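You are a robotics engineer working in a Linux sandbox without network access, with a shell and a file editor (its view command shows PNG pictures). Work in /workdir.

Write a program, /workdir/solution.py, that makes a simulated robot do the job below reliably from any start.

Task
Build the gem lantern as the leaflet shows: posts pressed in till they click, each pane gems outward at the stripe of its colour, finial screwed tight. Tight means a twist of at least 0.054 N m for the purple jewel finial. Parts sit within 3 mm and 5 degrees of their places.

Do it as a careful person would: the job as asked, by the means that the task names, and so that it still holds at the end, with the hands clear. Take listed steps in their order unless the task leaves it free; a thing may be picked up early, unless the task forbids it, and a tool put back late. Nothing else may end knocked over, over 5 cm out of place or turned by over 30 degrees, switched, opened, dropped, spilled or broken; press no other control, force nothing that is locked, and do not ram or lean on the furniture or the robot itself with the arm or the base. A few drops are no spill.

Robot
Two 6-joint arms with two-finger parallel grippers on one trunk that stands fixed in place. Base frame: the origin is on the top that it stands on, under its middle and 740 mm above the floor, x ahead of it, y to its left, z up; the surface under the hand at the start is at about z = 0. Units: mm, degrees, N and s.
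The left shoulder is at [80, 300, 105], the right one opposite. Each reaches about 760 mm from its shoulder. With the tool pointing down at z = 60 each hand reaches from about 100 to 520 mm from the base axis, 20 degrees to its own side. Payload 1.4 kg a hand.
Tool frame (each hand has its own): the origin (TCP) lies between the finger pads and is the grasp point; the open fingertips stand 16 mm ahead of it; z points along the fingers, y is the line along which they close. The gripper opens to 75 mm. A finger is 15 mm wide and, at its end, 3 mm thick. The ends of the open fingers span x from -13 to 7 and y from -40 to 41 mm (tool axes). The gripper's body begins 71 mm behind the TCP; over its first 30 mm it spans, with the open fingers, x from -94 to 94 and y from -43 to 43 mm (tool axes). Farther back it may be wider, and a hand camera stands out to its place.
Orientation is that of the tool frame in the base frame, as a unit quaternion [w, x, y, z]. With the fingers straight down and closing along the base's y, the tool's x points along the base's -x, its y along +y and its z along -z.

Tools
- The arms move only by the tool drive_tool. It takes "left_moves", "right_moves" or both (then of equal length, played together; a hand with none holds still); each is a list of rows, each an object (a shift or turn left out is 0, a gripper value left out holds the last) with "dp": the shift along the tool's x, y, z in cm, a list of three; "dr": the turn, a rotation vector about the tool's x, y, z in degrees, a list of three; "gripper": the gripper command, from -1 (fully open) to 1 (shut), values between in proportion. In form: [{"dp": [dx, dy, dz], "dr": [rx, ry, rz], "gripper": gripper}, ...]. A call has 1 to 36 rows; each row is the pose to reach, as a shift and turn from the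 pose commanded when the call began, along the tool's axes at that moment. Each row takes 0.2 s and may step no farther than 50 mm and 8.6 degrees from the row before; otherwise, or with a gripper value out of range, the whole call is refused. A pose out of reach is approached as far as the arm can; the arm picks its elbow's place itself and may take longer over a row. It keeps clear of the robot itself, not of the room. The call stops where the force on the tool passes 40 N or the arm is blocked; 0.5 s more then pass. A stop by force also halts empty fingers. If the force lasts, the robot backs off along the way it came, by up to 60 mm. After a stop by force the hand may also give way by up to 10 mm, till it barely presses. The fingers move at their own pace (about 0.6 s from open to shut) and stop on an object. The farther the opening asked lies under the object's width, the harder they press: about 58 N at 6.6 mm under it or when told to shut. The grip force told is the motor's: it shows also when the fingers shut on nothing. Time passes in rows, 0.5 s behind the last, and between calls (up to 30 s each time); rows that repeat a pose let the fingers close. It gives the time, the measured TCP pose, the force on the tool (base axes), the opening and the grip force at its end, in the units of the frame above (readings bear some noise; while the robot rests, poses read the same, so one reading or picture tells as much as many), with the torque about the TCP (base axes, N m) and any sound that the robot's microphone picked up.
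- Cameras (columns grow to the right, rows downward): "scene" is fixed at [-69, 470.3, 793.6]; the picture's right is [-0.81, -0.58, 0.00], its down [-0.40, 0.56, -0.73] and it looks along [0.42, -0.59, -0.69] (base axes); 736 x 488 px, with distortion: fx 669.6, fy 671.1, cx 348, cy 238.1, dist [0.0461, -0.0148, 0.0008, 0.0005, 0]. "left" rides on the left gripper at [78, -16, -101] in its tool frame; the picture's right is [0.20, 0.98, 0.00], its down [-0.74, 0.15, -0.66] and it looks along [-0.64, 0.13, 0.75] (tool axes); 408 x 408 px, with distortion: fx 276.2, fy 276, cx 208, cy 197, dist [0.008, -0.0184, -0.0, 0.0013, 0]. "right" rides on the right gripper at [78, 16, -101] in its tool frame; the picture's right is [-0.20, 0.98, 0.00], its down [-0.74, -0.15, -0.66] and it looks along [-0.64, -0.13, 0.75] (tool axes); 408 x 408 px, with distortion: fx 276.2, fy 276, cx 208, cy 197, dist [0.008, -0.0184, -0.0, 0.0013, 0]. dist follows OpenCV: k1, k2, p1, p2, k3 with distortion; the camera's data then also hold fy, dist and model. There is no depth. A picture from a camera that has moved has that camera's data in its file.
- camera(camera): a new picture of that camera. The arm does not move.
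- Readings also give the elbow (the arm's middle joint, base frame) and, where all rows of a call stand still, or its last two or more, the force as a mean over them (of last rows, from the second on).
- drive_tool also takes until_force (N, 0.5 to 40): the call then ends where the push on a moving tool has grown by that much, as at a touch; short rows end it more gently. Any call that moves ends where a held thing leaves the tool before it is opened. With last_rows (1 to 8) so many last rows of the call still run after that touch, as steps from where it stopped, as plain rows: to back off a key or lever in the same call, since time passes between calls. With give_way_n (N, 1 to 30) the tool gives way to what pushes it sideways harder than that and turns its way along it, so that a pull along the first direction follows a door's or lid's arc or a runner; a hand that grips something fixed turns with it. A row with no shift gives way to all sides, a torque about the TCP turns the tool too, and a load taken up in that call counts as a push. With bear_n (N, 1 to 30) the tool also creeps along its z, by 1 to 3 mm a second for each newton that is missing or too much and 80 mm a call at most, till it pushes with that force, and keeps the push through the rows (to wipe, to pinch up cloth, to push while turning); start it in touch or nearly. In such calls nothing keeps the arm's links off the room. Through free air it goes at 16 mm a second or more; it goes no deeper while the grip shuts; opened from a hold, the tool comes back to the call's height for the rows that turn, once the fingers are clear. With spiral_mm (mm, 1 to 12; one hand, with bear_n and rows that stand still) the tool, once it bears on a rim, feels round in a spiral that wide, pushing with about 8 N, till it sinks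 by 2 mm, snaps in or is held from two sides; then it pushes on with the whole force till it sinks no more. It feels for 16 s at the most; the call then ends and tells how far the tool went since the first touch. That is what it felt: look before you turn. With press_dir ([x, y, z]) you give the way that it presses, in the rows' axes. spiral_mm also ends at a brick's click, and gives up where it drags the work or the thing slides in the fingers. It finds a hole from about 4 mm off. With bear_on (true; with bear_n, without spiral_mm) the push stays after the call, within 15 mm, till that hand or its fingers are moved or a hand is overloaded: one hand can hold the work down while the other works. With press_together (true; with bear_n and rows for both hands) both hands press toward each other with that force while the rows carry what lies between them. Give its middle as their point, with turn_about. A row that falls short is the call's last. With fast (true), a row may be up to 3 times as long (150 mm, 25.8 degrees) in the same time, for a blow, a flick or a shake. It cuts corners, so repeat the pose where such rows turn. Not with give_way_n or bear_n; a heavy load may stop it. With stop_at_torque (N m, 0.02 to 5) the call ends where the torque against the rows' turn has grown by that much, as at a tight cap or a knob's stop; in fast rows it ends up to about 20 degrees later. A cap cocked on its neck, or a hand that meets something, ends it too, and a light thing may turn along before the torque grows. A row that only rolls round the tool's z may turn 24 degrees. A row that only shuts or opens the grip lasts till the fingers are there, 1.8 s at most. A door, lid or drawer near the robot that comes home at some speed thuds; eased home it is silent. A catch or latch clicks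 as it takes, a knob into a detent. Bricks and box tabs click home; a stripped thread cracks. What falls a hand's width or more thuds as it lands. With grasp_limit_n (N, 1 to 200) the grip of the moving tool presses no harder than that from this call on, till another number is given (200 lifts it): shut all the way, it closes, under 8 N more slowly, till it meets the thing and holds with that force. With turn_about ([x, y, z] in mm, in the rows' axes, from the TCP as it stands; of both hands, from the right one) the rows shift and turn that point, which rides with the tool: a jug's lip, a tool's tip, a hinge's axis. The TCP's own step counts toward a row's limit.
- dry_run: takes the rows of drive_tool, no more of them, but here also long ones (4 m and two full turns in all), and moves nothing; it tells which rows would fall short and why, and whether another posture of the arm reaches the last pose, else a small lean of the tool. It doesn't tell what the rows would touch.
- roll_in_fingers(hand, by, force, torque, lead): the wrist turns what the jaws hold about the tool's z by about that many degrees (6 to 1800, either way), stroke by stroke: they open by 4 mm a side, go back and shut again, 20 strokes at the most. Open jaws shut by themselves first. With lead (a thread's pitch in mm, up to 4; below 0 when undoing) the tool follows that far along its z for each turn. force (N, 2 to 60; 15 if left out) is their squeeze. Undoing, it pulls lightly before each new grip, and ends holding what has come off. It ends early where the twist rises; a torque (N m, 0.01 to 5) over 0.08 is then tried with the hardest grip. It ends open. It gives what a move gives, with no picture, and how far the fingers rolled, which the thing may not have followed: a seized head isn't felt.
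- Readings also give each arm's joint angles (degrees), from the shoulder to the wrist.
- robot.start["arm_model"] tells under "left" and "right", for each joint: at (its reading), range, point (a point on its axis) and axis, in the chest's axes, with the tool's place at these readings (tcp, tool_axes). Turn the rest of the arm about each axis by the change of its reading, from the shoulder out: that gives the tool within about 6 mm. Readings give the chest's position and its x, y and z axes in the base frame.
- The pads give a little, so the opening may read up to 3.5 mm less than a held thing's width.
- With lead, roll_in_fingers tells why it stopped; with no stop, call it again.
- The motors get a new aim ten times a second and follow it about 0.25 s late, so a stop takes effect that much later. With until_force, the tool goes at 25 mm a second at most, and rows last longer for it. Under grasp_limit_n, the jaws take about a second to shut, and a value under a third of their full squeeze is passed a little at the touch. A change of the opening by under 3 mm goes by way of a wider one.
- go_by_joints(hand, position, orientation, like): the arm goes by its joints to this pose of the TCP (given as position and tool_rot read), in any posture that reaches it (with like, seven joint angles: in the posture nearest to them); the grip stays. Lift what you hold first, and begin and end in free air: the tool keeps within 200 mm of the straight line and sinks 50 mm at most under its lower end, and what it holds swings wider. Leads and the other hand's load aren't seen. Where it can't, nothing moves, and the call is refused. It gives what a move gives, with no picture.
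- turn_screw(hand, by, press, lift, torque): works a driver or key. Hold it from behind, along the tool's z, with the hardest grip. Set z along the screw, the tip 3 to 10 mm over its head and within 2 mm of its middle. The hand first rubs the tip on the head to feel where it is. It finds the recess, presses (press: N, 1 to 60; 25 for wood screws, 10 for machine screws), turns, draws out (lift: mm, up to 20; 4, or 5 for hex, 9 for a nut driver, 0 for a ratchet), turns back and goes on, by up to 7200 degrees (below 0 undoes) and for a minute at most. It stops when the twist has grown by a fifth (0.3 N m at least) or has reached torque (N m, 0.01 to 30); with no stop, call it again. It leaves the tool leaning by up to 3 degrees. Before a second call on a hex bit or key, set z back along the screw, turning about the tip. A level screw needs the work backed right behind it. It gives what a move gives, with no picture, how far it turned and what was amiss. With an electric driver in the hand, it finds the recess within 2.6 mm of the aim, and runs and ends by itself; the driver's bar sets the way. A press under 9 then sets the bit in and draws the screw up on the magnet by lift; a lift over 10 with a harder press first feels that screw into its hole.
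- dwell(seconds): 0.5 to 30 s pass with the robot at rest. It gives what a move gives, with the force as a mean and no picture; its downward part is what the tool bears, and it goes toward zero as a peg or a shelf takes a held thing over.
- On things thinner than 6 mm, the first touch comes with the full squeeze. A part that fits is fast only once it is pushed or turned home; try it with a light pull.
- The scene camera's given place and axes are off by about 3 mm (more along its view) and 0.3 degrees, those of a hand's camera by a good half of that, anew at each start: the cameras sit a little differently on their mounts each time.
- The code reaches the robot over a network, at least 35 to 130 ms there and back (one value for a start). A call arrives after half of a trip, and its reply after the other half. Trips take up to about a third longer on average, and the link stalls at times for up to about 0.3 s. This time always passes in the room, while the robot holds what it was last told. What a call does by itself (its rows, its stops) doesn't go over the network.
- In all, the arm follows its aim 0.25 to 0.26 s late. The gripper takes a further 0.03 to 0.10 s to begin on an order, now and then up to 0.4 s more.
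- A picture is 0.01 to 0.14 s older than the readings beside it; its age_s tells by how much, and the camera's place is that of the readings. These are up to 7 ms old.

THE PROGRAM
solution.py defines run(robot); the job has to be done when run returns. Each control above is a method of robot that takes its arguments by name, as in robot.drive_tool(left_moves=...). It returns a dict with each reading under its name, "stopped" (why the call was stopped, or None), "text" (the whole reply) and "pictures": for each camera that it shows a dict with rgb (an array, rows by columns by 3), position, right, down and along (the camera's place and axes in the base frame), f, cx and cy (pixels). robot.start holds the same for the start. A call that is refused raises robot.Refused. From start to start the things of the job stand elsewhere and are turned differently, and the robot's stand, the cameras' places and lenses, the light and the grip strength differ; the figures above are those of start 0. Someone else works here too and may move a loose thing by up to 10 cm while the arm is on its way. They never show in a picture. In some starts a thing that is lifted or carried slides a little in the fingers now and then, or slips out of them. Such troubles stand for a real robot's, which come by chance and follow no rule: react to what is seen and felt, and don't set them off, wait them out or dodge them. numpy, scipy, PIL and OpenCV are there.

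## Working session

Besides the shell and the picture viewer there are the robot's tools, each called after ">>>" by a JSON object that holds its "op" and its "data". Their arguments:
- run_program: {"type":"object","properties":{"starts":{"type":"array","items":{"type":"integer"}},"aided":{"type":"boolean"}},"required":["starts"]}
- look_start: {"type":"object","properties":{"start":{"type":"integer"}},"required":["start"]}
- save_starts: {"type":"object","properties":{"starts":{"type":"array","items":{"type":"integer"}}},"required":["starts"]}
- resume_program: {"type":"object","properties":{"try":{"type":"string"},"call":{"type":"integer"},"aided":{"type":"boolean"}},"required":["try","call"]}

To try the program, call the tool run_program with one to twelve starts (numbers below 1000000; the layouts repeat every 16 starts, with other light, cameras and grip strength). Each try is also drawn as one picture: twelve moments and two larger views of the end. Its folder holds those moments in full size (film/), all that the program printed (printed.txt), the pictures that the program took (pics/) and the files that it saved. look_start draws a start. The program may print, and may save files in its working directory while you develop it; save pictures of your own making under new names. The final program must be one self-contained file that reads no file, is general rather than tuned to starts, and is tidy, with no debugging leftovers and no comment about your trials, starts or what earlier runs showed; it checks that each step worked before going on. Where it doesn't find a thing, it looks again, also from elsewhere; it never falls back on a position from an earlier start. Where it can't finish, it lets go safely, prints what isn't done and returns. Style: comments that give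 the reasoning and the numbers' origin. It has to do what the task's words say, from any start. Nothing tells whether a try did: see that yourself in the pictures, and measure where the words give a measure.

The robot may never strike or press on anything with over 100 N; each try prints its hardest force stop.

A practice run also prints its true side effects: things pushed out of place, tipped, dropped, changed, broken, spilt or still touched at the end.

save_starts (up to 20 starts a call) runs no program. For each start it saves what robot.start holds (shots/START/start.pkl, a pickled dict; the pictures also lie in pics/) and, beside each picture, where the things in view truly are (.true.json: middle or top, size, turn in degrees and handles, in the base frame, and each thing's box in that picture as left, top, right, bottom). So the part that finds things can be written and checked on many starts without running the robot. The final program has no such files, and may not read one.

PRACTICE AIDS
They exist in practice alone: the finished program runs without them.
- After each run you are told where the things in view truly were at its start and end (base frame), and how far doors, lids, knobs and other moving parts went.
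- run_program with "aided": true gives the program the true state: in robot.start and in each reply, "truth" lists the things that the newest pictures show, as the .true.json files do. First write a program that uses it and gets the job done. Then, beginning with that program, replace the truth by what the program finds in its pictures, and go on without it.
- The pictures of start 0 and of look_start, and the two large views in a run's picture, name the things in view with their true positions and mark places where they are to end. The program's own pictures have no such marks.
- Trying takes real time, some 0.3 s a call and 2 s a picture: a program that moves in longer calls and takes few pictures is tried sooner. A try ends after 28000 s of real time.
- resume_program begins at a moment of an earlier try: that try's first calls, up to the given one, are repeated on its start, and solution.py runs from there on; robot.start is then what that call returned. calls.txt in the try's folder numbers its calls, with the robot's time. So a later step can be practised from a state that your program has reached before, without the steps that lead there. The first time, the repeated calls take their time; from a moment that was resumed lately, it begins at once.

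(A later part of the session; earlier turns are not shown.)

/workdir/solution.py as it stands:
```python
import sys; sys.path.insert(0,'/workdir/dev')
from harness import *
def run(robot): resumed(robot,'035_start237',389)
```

```bash
cd /workdir && ls && wc -l src/*.py && cat dev/use.sh && ls runs 2>/dev/null | tail -20
```

```text
dev
frozen
pics
runs
shots
solution.py
src
start0
tmp
    13 src/00_head.py
   140 src/10_geom.py
   168 src/20_shapes.py
   184 src/30_vision.py
   304 src/40_world.py
   117 src/50_room.py
   225 src/60_arm.py
   202 src/70_find.py
   272 src/75_scout.py
   169 src/80_plan.py
   333 src/85_handle.py
   140 src/90_screw.py
   107 src/95_run.py
  2374 total
#!/bin/bash
# use.sh [RUN N] | final : freezes src and writes solution.py
cd /workdir; rm -rf frozen; cp -r src frozen
if [ "$1" = final ]; then cat src/*.py > solution.py
else
echo "import sys; sys.path.insert(0,'/workdir/dev')
from harness import *" > solution.py
if [ -n "$1" ]; then echo "def run(robot): resumed(robot,'$1',$2)" >> solution.py; else echo "def run(robot): session(robot,S.run)" >> solution.py; fi
fi
cat src/*.py > tmp/whole.py; python -m pyflakes tmp/whole.py 2>/dev/null || python tmp/whole.py
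029_start112
029_start113
029_start114
029_start115
029_start116
029_start117
029_start118
029_start122
029_start123
029_start124
029_start126
029_start127
035_start126
035_start203
035_start234
035_start237
035_start244
035_start245
035_start291
036_start237
```

```bash
cd /workdir && dev/use.sh && cat src/85_handle.py
```

```text
# ---------------------------------------------------------------- picking and placing

# Where to try next when a part meets a rim: once more where it is seen to belong, then round about.
RETRIES = [(0, 0), (0, 0), (1, 2), (-1, -2), (2, -1), (-2, 1),
           (0, 0), (-1.5, -3), (1.5, 3), (3, 0), (-3, 0)]


def misfit(world, part, spot):
    """How far a part is measured off a spot; 1 is the task's 3 mm or 5 degrees, less a margin for error."""
    error = inv(world.pose(spot.base) @ spot.pose) @ world.pose(part)
    if part.kind == "pane":  # its top shows best, and with that in both grooves, all of it is
        corners = np.array([[0, side * PANE_EDGE, PANE_HEIGHT] for side in (-1, 1)])
        return (np.abs(carry(error, corners) - corners) / [2.7, 9, 2.7]).max()
    askew = 0 if part.kind in ("candle", "finial") else wrap(yaw_of(error), 90)
    return max(norm(carry(error, part.shape.middle) - part.shape.middle) / 2.7,
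               np.hypot(tilt_of(error), askew) / 4)


class Transfer:
    """One hand takes one part to one spot."""

    def __init__(self, world, arm, part, move):
        self.world, self.arm, self.part, self.move = world, arm, part, move
        self.grasp, self.spot, self.grip = move.grasp, move.spot, GRIPS[part.kind]
        self.origin = spot_of(world, part)
        self.lean = 0.0
        self.slack = 0.0  # the strain that joint friction alone makes on the way down

    def run(self):
        try:
            self.pick()
            try:
                self.lift()
                self.seat()
            except Stuck:
                self.put_back()
                raise
            self.release()
        except Lost:
            self.back_off()
            raise

    def goal(self):
        return self.world.pose(self.spot.base) @ self.spot.pose

    def above(self, tool, pose):
        """The tool raised until its fingertips clear the part, if that stands at a pose."""
        depth = carry(pose, self.part.shape.corners)[:, 2].max() - carry(tool, [0, 0, 2 * PAD])[2]
        return self.arm.reachable(shift(UP * max(depth + 12, 0)) @ tool)

    def sight(self):
        """The resting part's pose in a new picture; it is lost if its edges don't show."""
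        share = self.world.track(self.world.look(self.arm.hand), self.part)
        if share is not None and share < 0.5:
            raise Lost(self.part)
        return self.world.pose(self.part)

    def missed(self):
        """The fingers didn't get round the part; another grasp is preferred next time."""
        self.part.failed.append(self.move)
        return Lost(self.part)

    def pick(self):
        world, arm, part = self.world, self.arm, self.part
        arm.travel(self.above(world.pose(part) @ self.grasp, world.pose(part)), self.grip.opening)
        rest = self.sight()
        arm.line(self.above(rest @ self.grasp, rest))
        for limit in (12, 22):  # a first stop may be joint friction
            stopped = arm.line(rest @ self.grasp, 10, touching=True, until_force=limit)
            rest = self.sight()
            if not stopped:
                break
        else:
            raise self.missed()
        arm.settle(rest @ self.grasp, within=1.0)
        self.origin = spot_of(world, part)
        arm.grip(0, self.grip.squeeze, touching=True, rows=6)
        if not -3 < arm.width() - self.grip.width < 4:
            raise self.missed()
        # Flat pads set the part's place between them; along them it stays where it was seen.
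        error = inv(arm.pose()) @ rest @ self.grasp
        error = shift(at(error) * [1, 0, 1]) @ turn(rotvec(error) * [0, 1, 0])
        world.attach(part, arm.hand, self.grasp @ inv(error), [0.6, 0.3, 0.6, 0.5, 0.8, 0.7])

    def lift(self):
        world = self.world
        rest, lift = world.pose(self.origin.base) @ self.origin.pose, lift_from(self.origin)
        lean = best_lean(world, self.arm.hand, rest, lift, world.grasp(self.part))[0]
        self.bring([lifted(rest, lift * t, lean) for t in eased(int(lift / 6) + 4)])

    def bring(self, poses, touching=False, push=0, **options):
        """Leads the held part through poses, one to a row, pushing it down with some newtons."""
        grasp = self.world.grasp(self.part)
        aims = [self.arm.aim_for(pose @ grasp, -push * UP, at(pose)) for pose in poses]
        return self.arm.drive(self.arm.rows_to(aims[0], 6) + aims[1:] + aims[-1:] * 2,
                              touching=touching, **options)

    def hover(self, pose):
        """Carries the part to a pose and looks how it sits in the fingers now."""
        world, arm = self.world, self.arm
        arm.travel(arm.reachable(pose @ world.grasp(self.part)))
        self.watch()
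        world.measure(world.look("scene"), self.part)

    def watch(self):
        self.world.track_load(self.world.look(self.arm.hand), self.part)
        if self.spot.base and self.world.plinth_gone:
            raise Stuck("the plinth is not where it was")

    def over_spot(self):
        return norm((at(self.world.pose(self.part)) - at(self.goal()))[:2]) < 20

    def height(self):
        """How far the part is above its goal."""
        return at(self.world.pose(self.part))[2] - at(self.goal())[2]

    def tool_at(self, height, aside=(0, 0)):
        return shift(aside, 0) @ lifted(self.goal(), height, self.lean) @ self.world.grasp(self.part)

    def align(self, height, aside=(0, 0)):
        self.arm.settle(self.tool_at(height, aside), at(inv(self.world.grasp(self.part))), 0.7)

    def strain(self, height):
        """By how many mm the part is held back from a height, with 3 N counted as another mm."""
        return self.height() - height + self.arm.force()[2] / 3

    def lower(self, height, aside=(0, 0)):
        """Lowers the part gently; tells whether it got there without meeting anything."""
        self.arm.line(self.tool_at(height, aside), 3, touching=True)
        return self.strain(height) - self.slack < 3.2

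    def approach(self, aside=(0, 0)):
        """Brings the part to just over the rim of its spot, with a last look on the way."""
        self.arm.line(self.tool_at(self.spot.depth + 7, aside), 6)
        self.watch()
        self.align(self.spot.depth + 3, aside)
        self.slack = max(self.arm.force()[2] / 3, 0)

    def clicked(self):
        """Whether a post's catch was heard to snap in, and not to pop out again."""
        return self.part.kind == "post" and self.arm.heard.rfind("snap") > self.arm.heard.rfind("pop")

    def enter(self, feel=False):
        """Gets the part past the rim of its spot, by short pecks or else by feeling round."""
        depth, self.arm.heard = self.spot.depth, ""
        for aside in RETRIES:
            self.approach(aside)
            if (self.lower(depth - 3.5, aside) and self.lower(depth - 7, aside)) or self.clicked():
                return
            if feel:
                self.align(depth + 3, aside)
                self.arm.drive([self.arm.aim] * 3, touching=True, bear_n=4, spiral_mm=4,
                               press_dir=(-self.arm.pose()[2, :3]).tolist())
                self.arm.relax()
                if self.height() < depth - 5 or self.clicked():
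                    return
        raise Stuck(f"the {self.part.name} doesn't go in")

    def land(self):
        """Lowers the part until it bears on something."""
        for height in (2, 0, -2, -4):
            if not self.lower(height):
                break

    def seat(self):
        if self.part.kind == "post" and self.spot.base:
            self.seat_post()
        elif self.part.kind == "pane" and self.spot.depth:
            self.seat_pane()
        elif self.spot.twist:
            self.seat_finial()
        else:
            self.hover(lifted(self.goal(), self.spot.depth + 16))
            if self.spot.depth:
                self.enter()
            else:
                self.approach()
            self.land()

    def seat_post(self):
        self.hover(lifted(self.goal(), TENON + 14))
        self.enter(feel=True)
        self.lower(0.5)
        for force in (8, 14, 22, 30):  # the catch takes between 4 and 8 N
            if not self.clicked():
                pose = lifted(self.goal(), min(self.height(), 2))
                self.bring([pose], True, force)
                self.bring([pose], True)
        if not self.clicked():
            raise Stuck(f"{self.part.name} doesn't click")
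        self.part.fast = True

    def seat_pane(self):
        world, arm = self.world, self.arm
        lift = lift_from(self.spot)
        self.lean = best_lean(world, arm.hand, self.goal(), lift, world.grasp(self.part))[0]
        self.hover(lifted(self.goal(), lift + 3, self.lean))
        for aside in RETRIES:
            if self.thread_pane(aside) and self.slide_pane():
                self.land()
                return
            self.rise()
            self.watch()
        raise Stuck(f"the {self.part.name} doesn't go in")

    def thread_pane(self, aside):
        """Gets the pane's lower corners into two grooves, one after the other.

        The pane has only half a mm to spare in width. Tipped by 6 degrees, its lower corner is
        dipped into its groove and pushed home; that groove then guides the other corner in.
        A holder has no funnels, so there the other corner is also swung to and fro over its groove.
        """
        world, arm, depth = self.world, self.arm, self.spot.depth
        grasp = world.grasp(self.part)
        inward, sway = (2.5, 0) if self.spot.base else (4, 3)

        def cornered(side, height, tip, outward, swing):
            return (lifted(self.goal(), depth + height, self.lean)
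                    @ shift(aside[0], 0.6 * aside[1] + side * outward, 0)
                    @ pivot([0, side * PANE_EDGE, 0], yawed(swing) @ about(0, -side * tip)))

        def through(*keys):
            steps = np.vstack([np.linspace(*pair, 5)[1:] for pair in itertools.pairwise(keys)])
            poses = [cornered(side, *step) for step in steps]
            self.bring(poses, True)
            return self.strain(at(poses[-1])[2] - at(self.goal())[2]) - self.slack

        over, dipped, home = (4, 6, -inward, 0), (-4.5, 6, -inward, 0), (-4.5, 6, 4, 0)
        side = max((-1, 1), key=lambda side: joint_room(
            world.joints_for(arm.hand, cornered(side, *over) @ grasp)))
        arm.settle(cornered(side, *over) @ grasp, at(inv(grasp)), 0.8)
        self.slack = max(arm.force()[2] / 3, 0)
        if through(over, dipped) > 3.2:
            return False
        swings = [(-5, 1.5 - k, 4, sway * (-1)**k) for k in range(4)] if sway else [(-5, 0, 4, 0)]
        return through(dipped, home, *swings, (-10, 0, 2, 0)) < 5 and self.lower(depth - 16)

    def slide_pane(self):
        """Slides the pane down, if it is seen to stand in both grooves; tells whether it got there."""
        self.watch()
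        edges = [[0, side * PANE_EDGE, 0] for side in (-1, 1)]
        if np.abs(carry(inv(self.goal()) @ self.world.pose(self.part), edges)[:, 0]).max() > 5:
            return False
        for limit in (10, 20):  # a first stop may be joint friction
            top = self.height()
            if not self.bring([lifted(self.goal(), top + (4 - top) * t, self.lean) for t in eased(16)],
                              True, until_force=limit):
                break
        return self.height() < 12

    def seat_finial(self):
        """Sets the finial on the stud and turns it, wobbling a little, until the thread takes."""
        for yaw in (-self.spot.twist, 0):
            self.hover(lifted(self.goal() @ yawed(yaw), STUD + 14))
        for wobble in (1.5, 3, 3, 4.5):
            self.approach()
            self.lower(STUD - 1)
            pose = lifted(self.goal(), self.height() - 1)
            self.bring([shift(carry(yawed(720 * t), [wobble * np.sin(np.pi * t), 0, 0])) @ pose
                        @ yawed(-self.spot.twist * t) for t in np.linspace(0, 1, 18)], True, 4)
            if self.on_stud() or not self.lift_off():
                self.part.fast = True
                return
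        raise Stuck("the finial doesn't take the thread")

    def on_stud(self):
        """Whether the stud holds the finial back when the hand is led 5 mm to either side."""
        pose, side = self.world.pose(self.part), self.arm.pose()[:3, 1]
        places = []
        for way in (5, -5):
            self.bring([shift(way * side) @ pose], True, 1.5)
            self.watch()
            places.append((at(self.world.pose(self.part)) - at(self.goal())) @ side)
        self.bring([pose], True, 4)
        return places[0] - places[1] < 3.5 and abs(np.mean(places)) < 2

    def lift_off(self):
        """Tells whether the finial comes off the stud. If the roof comes along, both go back down."""
        world = self.world
        pose, height = world.pose(self.part), self.height()
        self.bring([lifted(pose, TRAY_DEPTH - 2)], True)
        before = world.belief()
        world.loosen(world.roof, [2, 2, 5, 1, 1, 1])
        world.look(self.arm.hand)
        if self.height() - height > (at(world.pose(self.part)) - at(pose))[2] / 2:
            return True
        world.return_to(before)
        self.bring([pose], True, 4)
        return False

    def rise(self):
        """Draws the held part straight out of its spot."""
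        low, lift = self.height(), lift_from(self.spot)
        if low < lift and self.over_spot():
            self.bring([lifted(self.goal(), low + (lift - low) * t, self.lean)
                        for t in eased(int((lift - low) / 6) + 4)])

    def put_back(self):
        """Returns the part to where it was taken from, or else sets it down where it is."""
        try:
            self.rise()
            self.spot, self.lean = self.origin, 0.0
            if self.over_spot() and self.height() < max(self.spot.depth - 5, 5):
                self.land()
            else:
                self.seat()
        except Stuck:
            self.arm.set_down()
            raise Lost(self.part) from None
        self.release()

    def release(self):
        """Lets go, withdraws, and looks where the part has come to rest."""
        world, arm, part = self.world, self.arm, self.part
        rest = lifted(self.goal(), THREAD) if self.spot.twist else self.goal()
        arm.grip(self.grip.opening, touching=True)
        arm.relax()
        world.put(part, rest, [1, 1, 1.5, 1, 1, 1.5], self.spot.base)
        world.loosen(world.plinth, [0.3, 0.3, 0, 0, 0, 0.2])
        arm.line(self.above(arm.pose(), rest), 10)
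        self.sight()

    def back_off(self):
        """Withdraws the empty hand. A lost part is likeliest at the nearer end of its way."""
        world, arm, part = self.world, self.arm, self.part
        part.hint = min(self.origin, self.spot, key=lambda spot: norm(
            (at(world.pose(spot.base) @ spot.pose) - at(arm.pose()))[:2]))
        world.forget(part)
        arm.grip(self.grip.opening, touching=True)
        arm.relax()
        arm.line(self.above(arm.pose(), world.pose(part.hint.base) @ part.hint.pose), 10)
```

```bash
cd /workdir && cat src/95_run.py src/90_screw.py
```

```text
# ---------------------------------------------------------------- the job

class Builder:
    """Takes the leaflet's steps in their order."""

    def __init__(self, robot):
        self.world = World(robot)
        self.arms = {hand: Arm(self.world, hand) for hand in HANDS}
        self.scout = Scout(self.world, self.arms)

    def build(self):
        world = self.world
        if not world.plinth.built:
            self.scout.get_bearings()
        self.install(world.candle, Spot(world.plinth, shift(0, 0, -RECESS_DEPTH), RECESS_DEPTH))
        # The sockets farthest from the rack come first, so that no post is carried over another.
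        for post, quarter in zip(world.posts, (3, 2, 0, 1)):
            self.install(post, Spot(world.plinth, QUARTERS[quarter] @ shift(SOCKET, SOCKET, 0), TENON))
        # Within a step the order is free; it decides which slots and holders a pane can rest in.
        for step in (("yellow", "blue"), ("red", "green")):
            for colour in min(itertools.permutations(step), key=self.effort):
                self.install(world.panes[colour], slot(world, colour))
        on_posts = Spot(world.plinth, shift(0, 0, POST_HEIGHT - TRAY_DEPTH), TRAY_DEPTH)
        self.install(world.roof, on_posts)
        self.install(world.finial, Spot(world.roof, shift(0, 0, KNOB_TOP), STUD, 60))
        world.roof.built = False  # it lies loose, so screwing may have shifted it
        self.install(world.roof, on_posts)

    def effort(self, colours):
        """The cost of putting two panes in, one after the other."""
        world = self.world
        first, second = (world.panes[colour] for colour in colours)
        goal, kept = slot(world, colours[0]), (first.base, first.anchor)
        plans = [plan(world, first, goal)]
        first.base, first.anchor = goal.base, goal.pose
        plans.append(plan(world, second, slot(world, colours[1])))
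        first.base, first.anchor = kept
        return sum(sum(move.cost + REGRASP for move in moves) or 99 for moves in plans)

    def install(self, part, goal):
        """Gets a part into its place, starting anew from wherever it is after each mishap."""
        failures = 0
        for _ in range(14):
            if part.built:
                return
            try:
                self.scout.check_loose_parts(part)
                part.built = self.advance(part, goal)
            except Lost as lost:
                print(f"{lost}; looking for it".capitalize())
            except Stuck as stuck:
                print(str(stuck).capitalize())
                failures += 1
                if failures == 4:
                    raise
        raise Stuck(f"the {part.name} doesn't stay in its place")

    def advance(self, part, goal):
        """Makes a part's next move; tells whether that finished it."""
        world = self.world
        lies_loose = part.kind not in ("post", "finial")
        if lies_loose and misfit(world, part, goal) < 3 and self.check_seat(part, goal):
            return True
        if not (part.fast and part.base):
            moves = plan(world, part, goal)
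            if not moves:
                raise Stuck(f"neither hand can take the {part.name} to its place")
            part.fast = False
            try:
                self.arms[OTHER[moves[0].hand]].park()
                Transfer(world, self.arms[moves[0].hand], part, moves[0]).run()
            except Stuck:
                part.failed.append(moves[0])
                raise
            if len(moves) > 1:
                return False
        if part.kind == "finial":
            print(f"The finial bears a twist of {Screw(world, self.arms).run():.2f} N m")
        return part.kind == "post" or self.check_seat(part, goal)

    def check_seat(self, part, goal):
        """Whether a part sits in its place. One view may mislead, so a no gets two more."""
        world = self.world
        pose, seen = world.pose(goal.base) @ goal.pose, spot_of(world, part)
        if misfit(world, part, goal) > 1 and not self.scout.confirm(part, pose, goal.base):
            part.hint = seen
            raise Lost(part)
        return misfit(world, part, goal) <= 1

    def stand_clear(self):
        for arm in self.arms.values():
            try:
                arm.park()
            except Stuck as stuck:
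                print(str(stuck).capitalize())


def run(robot):
    builder = Builder(robot)
    try:
        builder.build()
    except Stuck as stuck:
        print(f"Gave up: {stuck}")
    builder.stand_clear()
    world = builder.world
    missing = [part.name for part in world.parts if not part.built and part is not world.leaflet]
    print("Not done: " + ", ".join(missing) if missing else "Done: the lantern is built")
# ---------------------------------------------------------------- screwing the finial down

class Screw:
    """Turns the finial clockwise, stroke by stroke, about the stud.

    No upright hand reaches that high, so the leaning hand goes round the stud as a whole.
    """

    STEP = 7.5  # degrees a row
    # With a squeeze of 20 N the pads slip at about 0.25 N m, well before the lantern would turn.
    # The twist readings scatter by 0.025 N m, so twice the 0.054 N m that is asked has to show.
    SQUEEZE, TIGHT = 20, 0.11

    def __init__(self, world, arms):
        self.world, self.finial = world, world.finial
        _, hand, self.pitch, self.yaws = max(self.strokes(), key=lambda stroke: stroke[0],
                                             default=(0, None, 0, []))
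        if len(self.yaws) < 5:
            raise Stuck("neither hand can turn the finial")
        self.arm = arms[hand]
        arms[OTHER[hand]].park()

    def seat(self):
        return self.world.pose(self.world.roof) @ shift(0, 0, KNOB_TOP)

    def gap(self):
        """How far the finial still stands above the roof's knob."""
        return at(self.world.pose(self.finial))[2] - at(self.seat())[2]

    def tools(self, yaws, pitch, gap):
        return hold(at(self.seat()) + UP * (JEWEL + gap), np.asarray(yaws), pitch)

    def strokes(self):
        """For each hand and pitch, runs of yaws that are in reach and clear, each with its merit."""
        world = self.world
        for hand, pitch in itertools.product(HANDS, range(0, 61, 5)):
            toward = at(self.seat()) - at(world.links(hand)[0])
            swings = np.arange(105, -106, -self.STEP)
            yaws = np.degrees(np.arctan2(toward[1], toward[0])) + swings
            low, high = (world.joints_for(hand, self.tools(yaws, pitch, gap)) for gap in (0, THREAD + 4))
            clear = np.minimum(joint_room(low), joint_room(high)) > 3
            if clear.any():
                obstacles = Obstacles(world, hand, [self.finial], other_parked=True)
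                clear[clear] = obstacles.hand_gaps(low[clear], GRIPS["finial"].opening).min(1) > 3
            for first, count in itertools.product(range(len(yaws)), range(5, 18, 2)):
                run = slice(first, first + count)
                if clear[run].sum() == count:
                    yield count - pitch / 5 - abs(swings[run].mean()) / 30, hand, pitch, yaws[run]

    def aims(self, yaws, push=0.0):
        tools = self.tools(yaws, self.pitch, np.clip(self.gap(), 0, THREAD))
        return [self.arm.aim_for(tool, -push * UP, at(self.seat())) for tool in tools]

    def sight(self):
        share = self.world.track(self.world.look(self.arm.hand), self.finial)
        off = norm((at(self.world.pose(self.finial)) - at(self.seat()))[:2])
        if (share is not None and share < 0.4) or off > 4:
            raise Lost(self.finial)

    def take(self):
        self.arm.grip(0, self.SQUEEZE, touching=True, rows=1)

    def go_back(self):
        """Opens the fingers and returns to the stroke's start; notes how far the finial was turned."""
        world, arm = self.world, self.arm
        turned = max(wrap(self.yaws[0] - yaw_of(arm.pose() @ about(1, self.pitch - 180.0))), 0)
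        aims = self.aims(np.linspace(self.yaws[0] - turned, self.yaws[0], int(turned / self.STEP) + 2))
        arm.drive([arm.aim] + arm.rows_to(aims[0], 6) + aims[1:] + aims[-1:] * 2, 36, touching=True)
        arm.relax()
        gap = max(self.gap() - THREAD_PITCH * turned / 360, 0)
        yaw = yaw_of(inv(self.seat()) @ world.pose(self.finial)) - turned
        pose = lifted(self.seat() @ yawed(yaw), gap)
        world.put(self.finial, pose, [0.3, 0.3, 0.5, 0.5, 0.5, 10], world.roof)

    def stroke(self):
        """One stroke; tells whether it met resistance. A light push keeps the roof from lifting."""
        self.take()
        aims = self.aims(self.yaws, 2.5)
        stopped = self.arm.drive(self.arm.rows_to(aims[0], 6) + aims[1:] + aims[-1:], touching=True,
                                 stop_at_torque=0.13)
        resisted = bool(stopped) or self.twist() > 0.15
        if self.arm.width() < GRIPS["finial"].width - 6:
            raise Lost(self.finial)
        self.go_back()
        return resisted

    def twist(self):
        return self.world.reply[self.arm.hand + "_ft_torque"][2]

    def twists(self, span):
        """Turns on in small steps and yields the twist at each, as a mean of several readings."""
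        for aim in self.aims(self.yaws[0] - np.arange(5, span + 1, 5), 2.5 if self.arm.width() < 30 else 0):
            readings = []
            for _ in range(4):
                self.arm.drive(self.arm.rows_to(aim, 6), touching=True)
                readings.append(self.twist())
            yield np.mean(readings)

    def holding_twist(self):
        """The twist that the finial bears, beyond what the same turn reads with open fingers."""
        idle = np.mean(list(self.twists(15)))
        self.go_back()
        self.take()
        twists = [0.0]
        for twist in self.twists(min(self.yaws[0] - self.yaws[-1], 45)):
            twists.append(twist - idle)
            if min(twists[-2:]) > self.TIGHT:
                break
        self.go_back()
        return min(twists[-2:])

    def run(self):
        """Returns the twist that the finial was seen to bear."""
        world, arm = self.world, self.arm
        arm.travel(arm.reachable(self.tools(self.yaws[0], self.pitch, 36)), GRIPS["finial"].opening)
        try:
            self.sight()
            arm.line(self.tools(self.yaws[0], self.pitch, self.gap()), 10)
            span = self.yaws[0] - self.yaws[-1]
            stalls = 0
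            for count in range(int(2 * 360 * THREAD / THREAD_PITCH / span)):
                if count % 3 == 0:
                    self.sight()
                stalls = stalls + 1 if self.stroke() else 0
                # While a gap still shows, a single stop is only the friction in the wrist.
                if stalls >= (1 if self.gap() < 1.5 else 3) or (self.gap() < 0.3 and count % 3 == 2):
                    twist = self.holding_twist()
                    if twist > self.TIGHT:
                        return twist
            raise Stuck("the finial doesn't get tight")
        except Lost:
            self.finial.hint = spot_of(world, self.finial)
            world.forget(self.finial)
            raise
        finally:
            arm.grip(GRIPS["finial"].opening, touching=True)
            arm.relax()
            arm.line(arm.reachable(shift(UP * 36) @ arm.pose()), 10)
```

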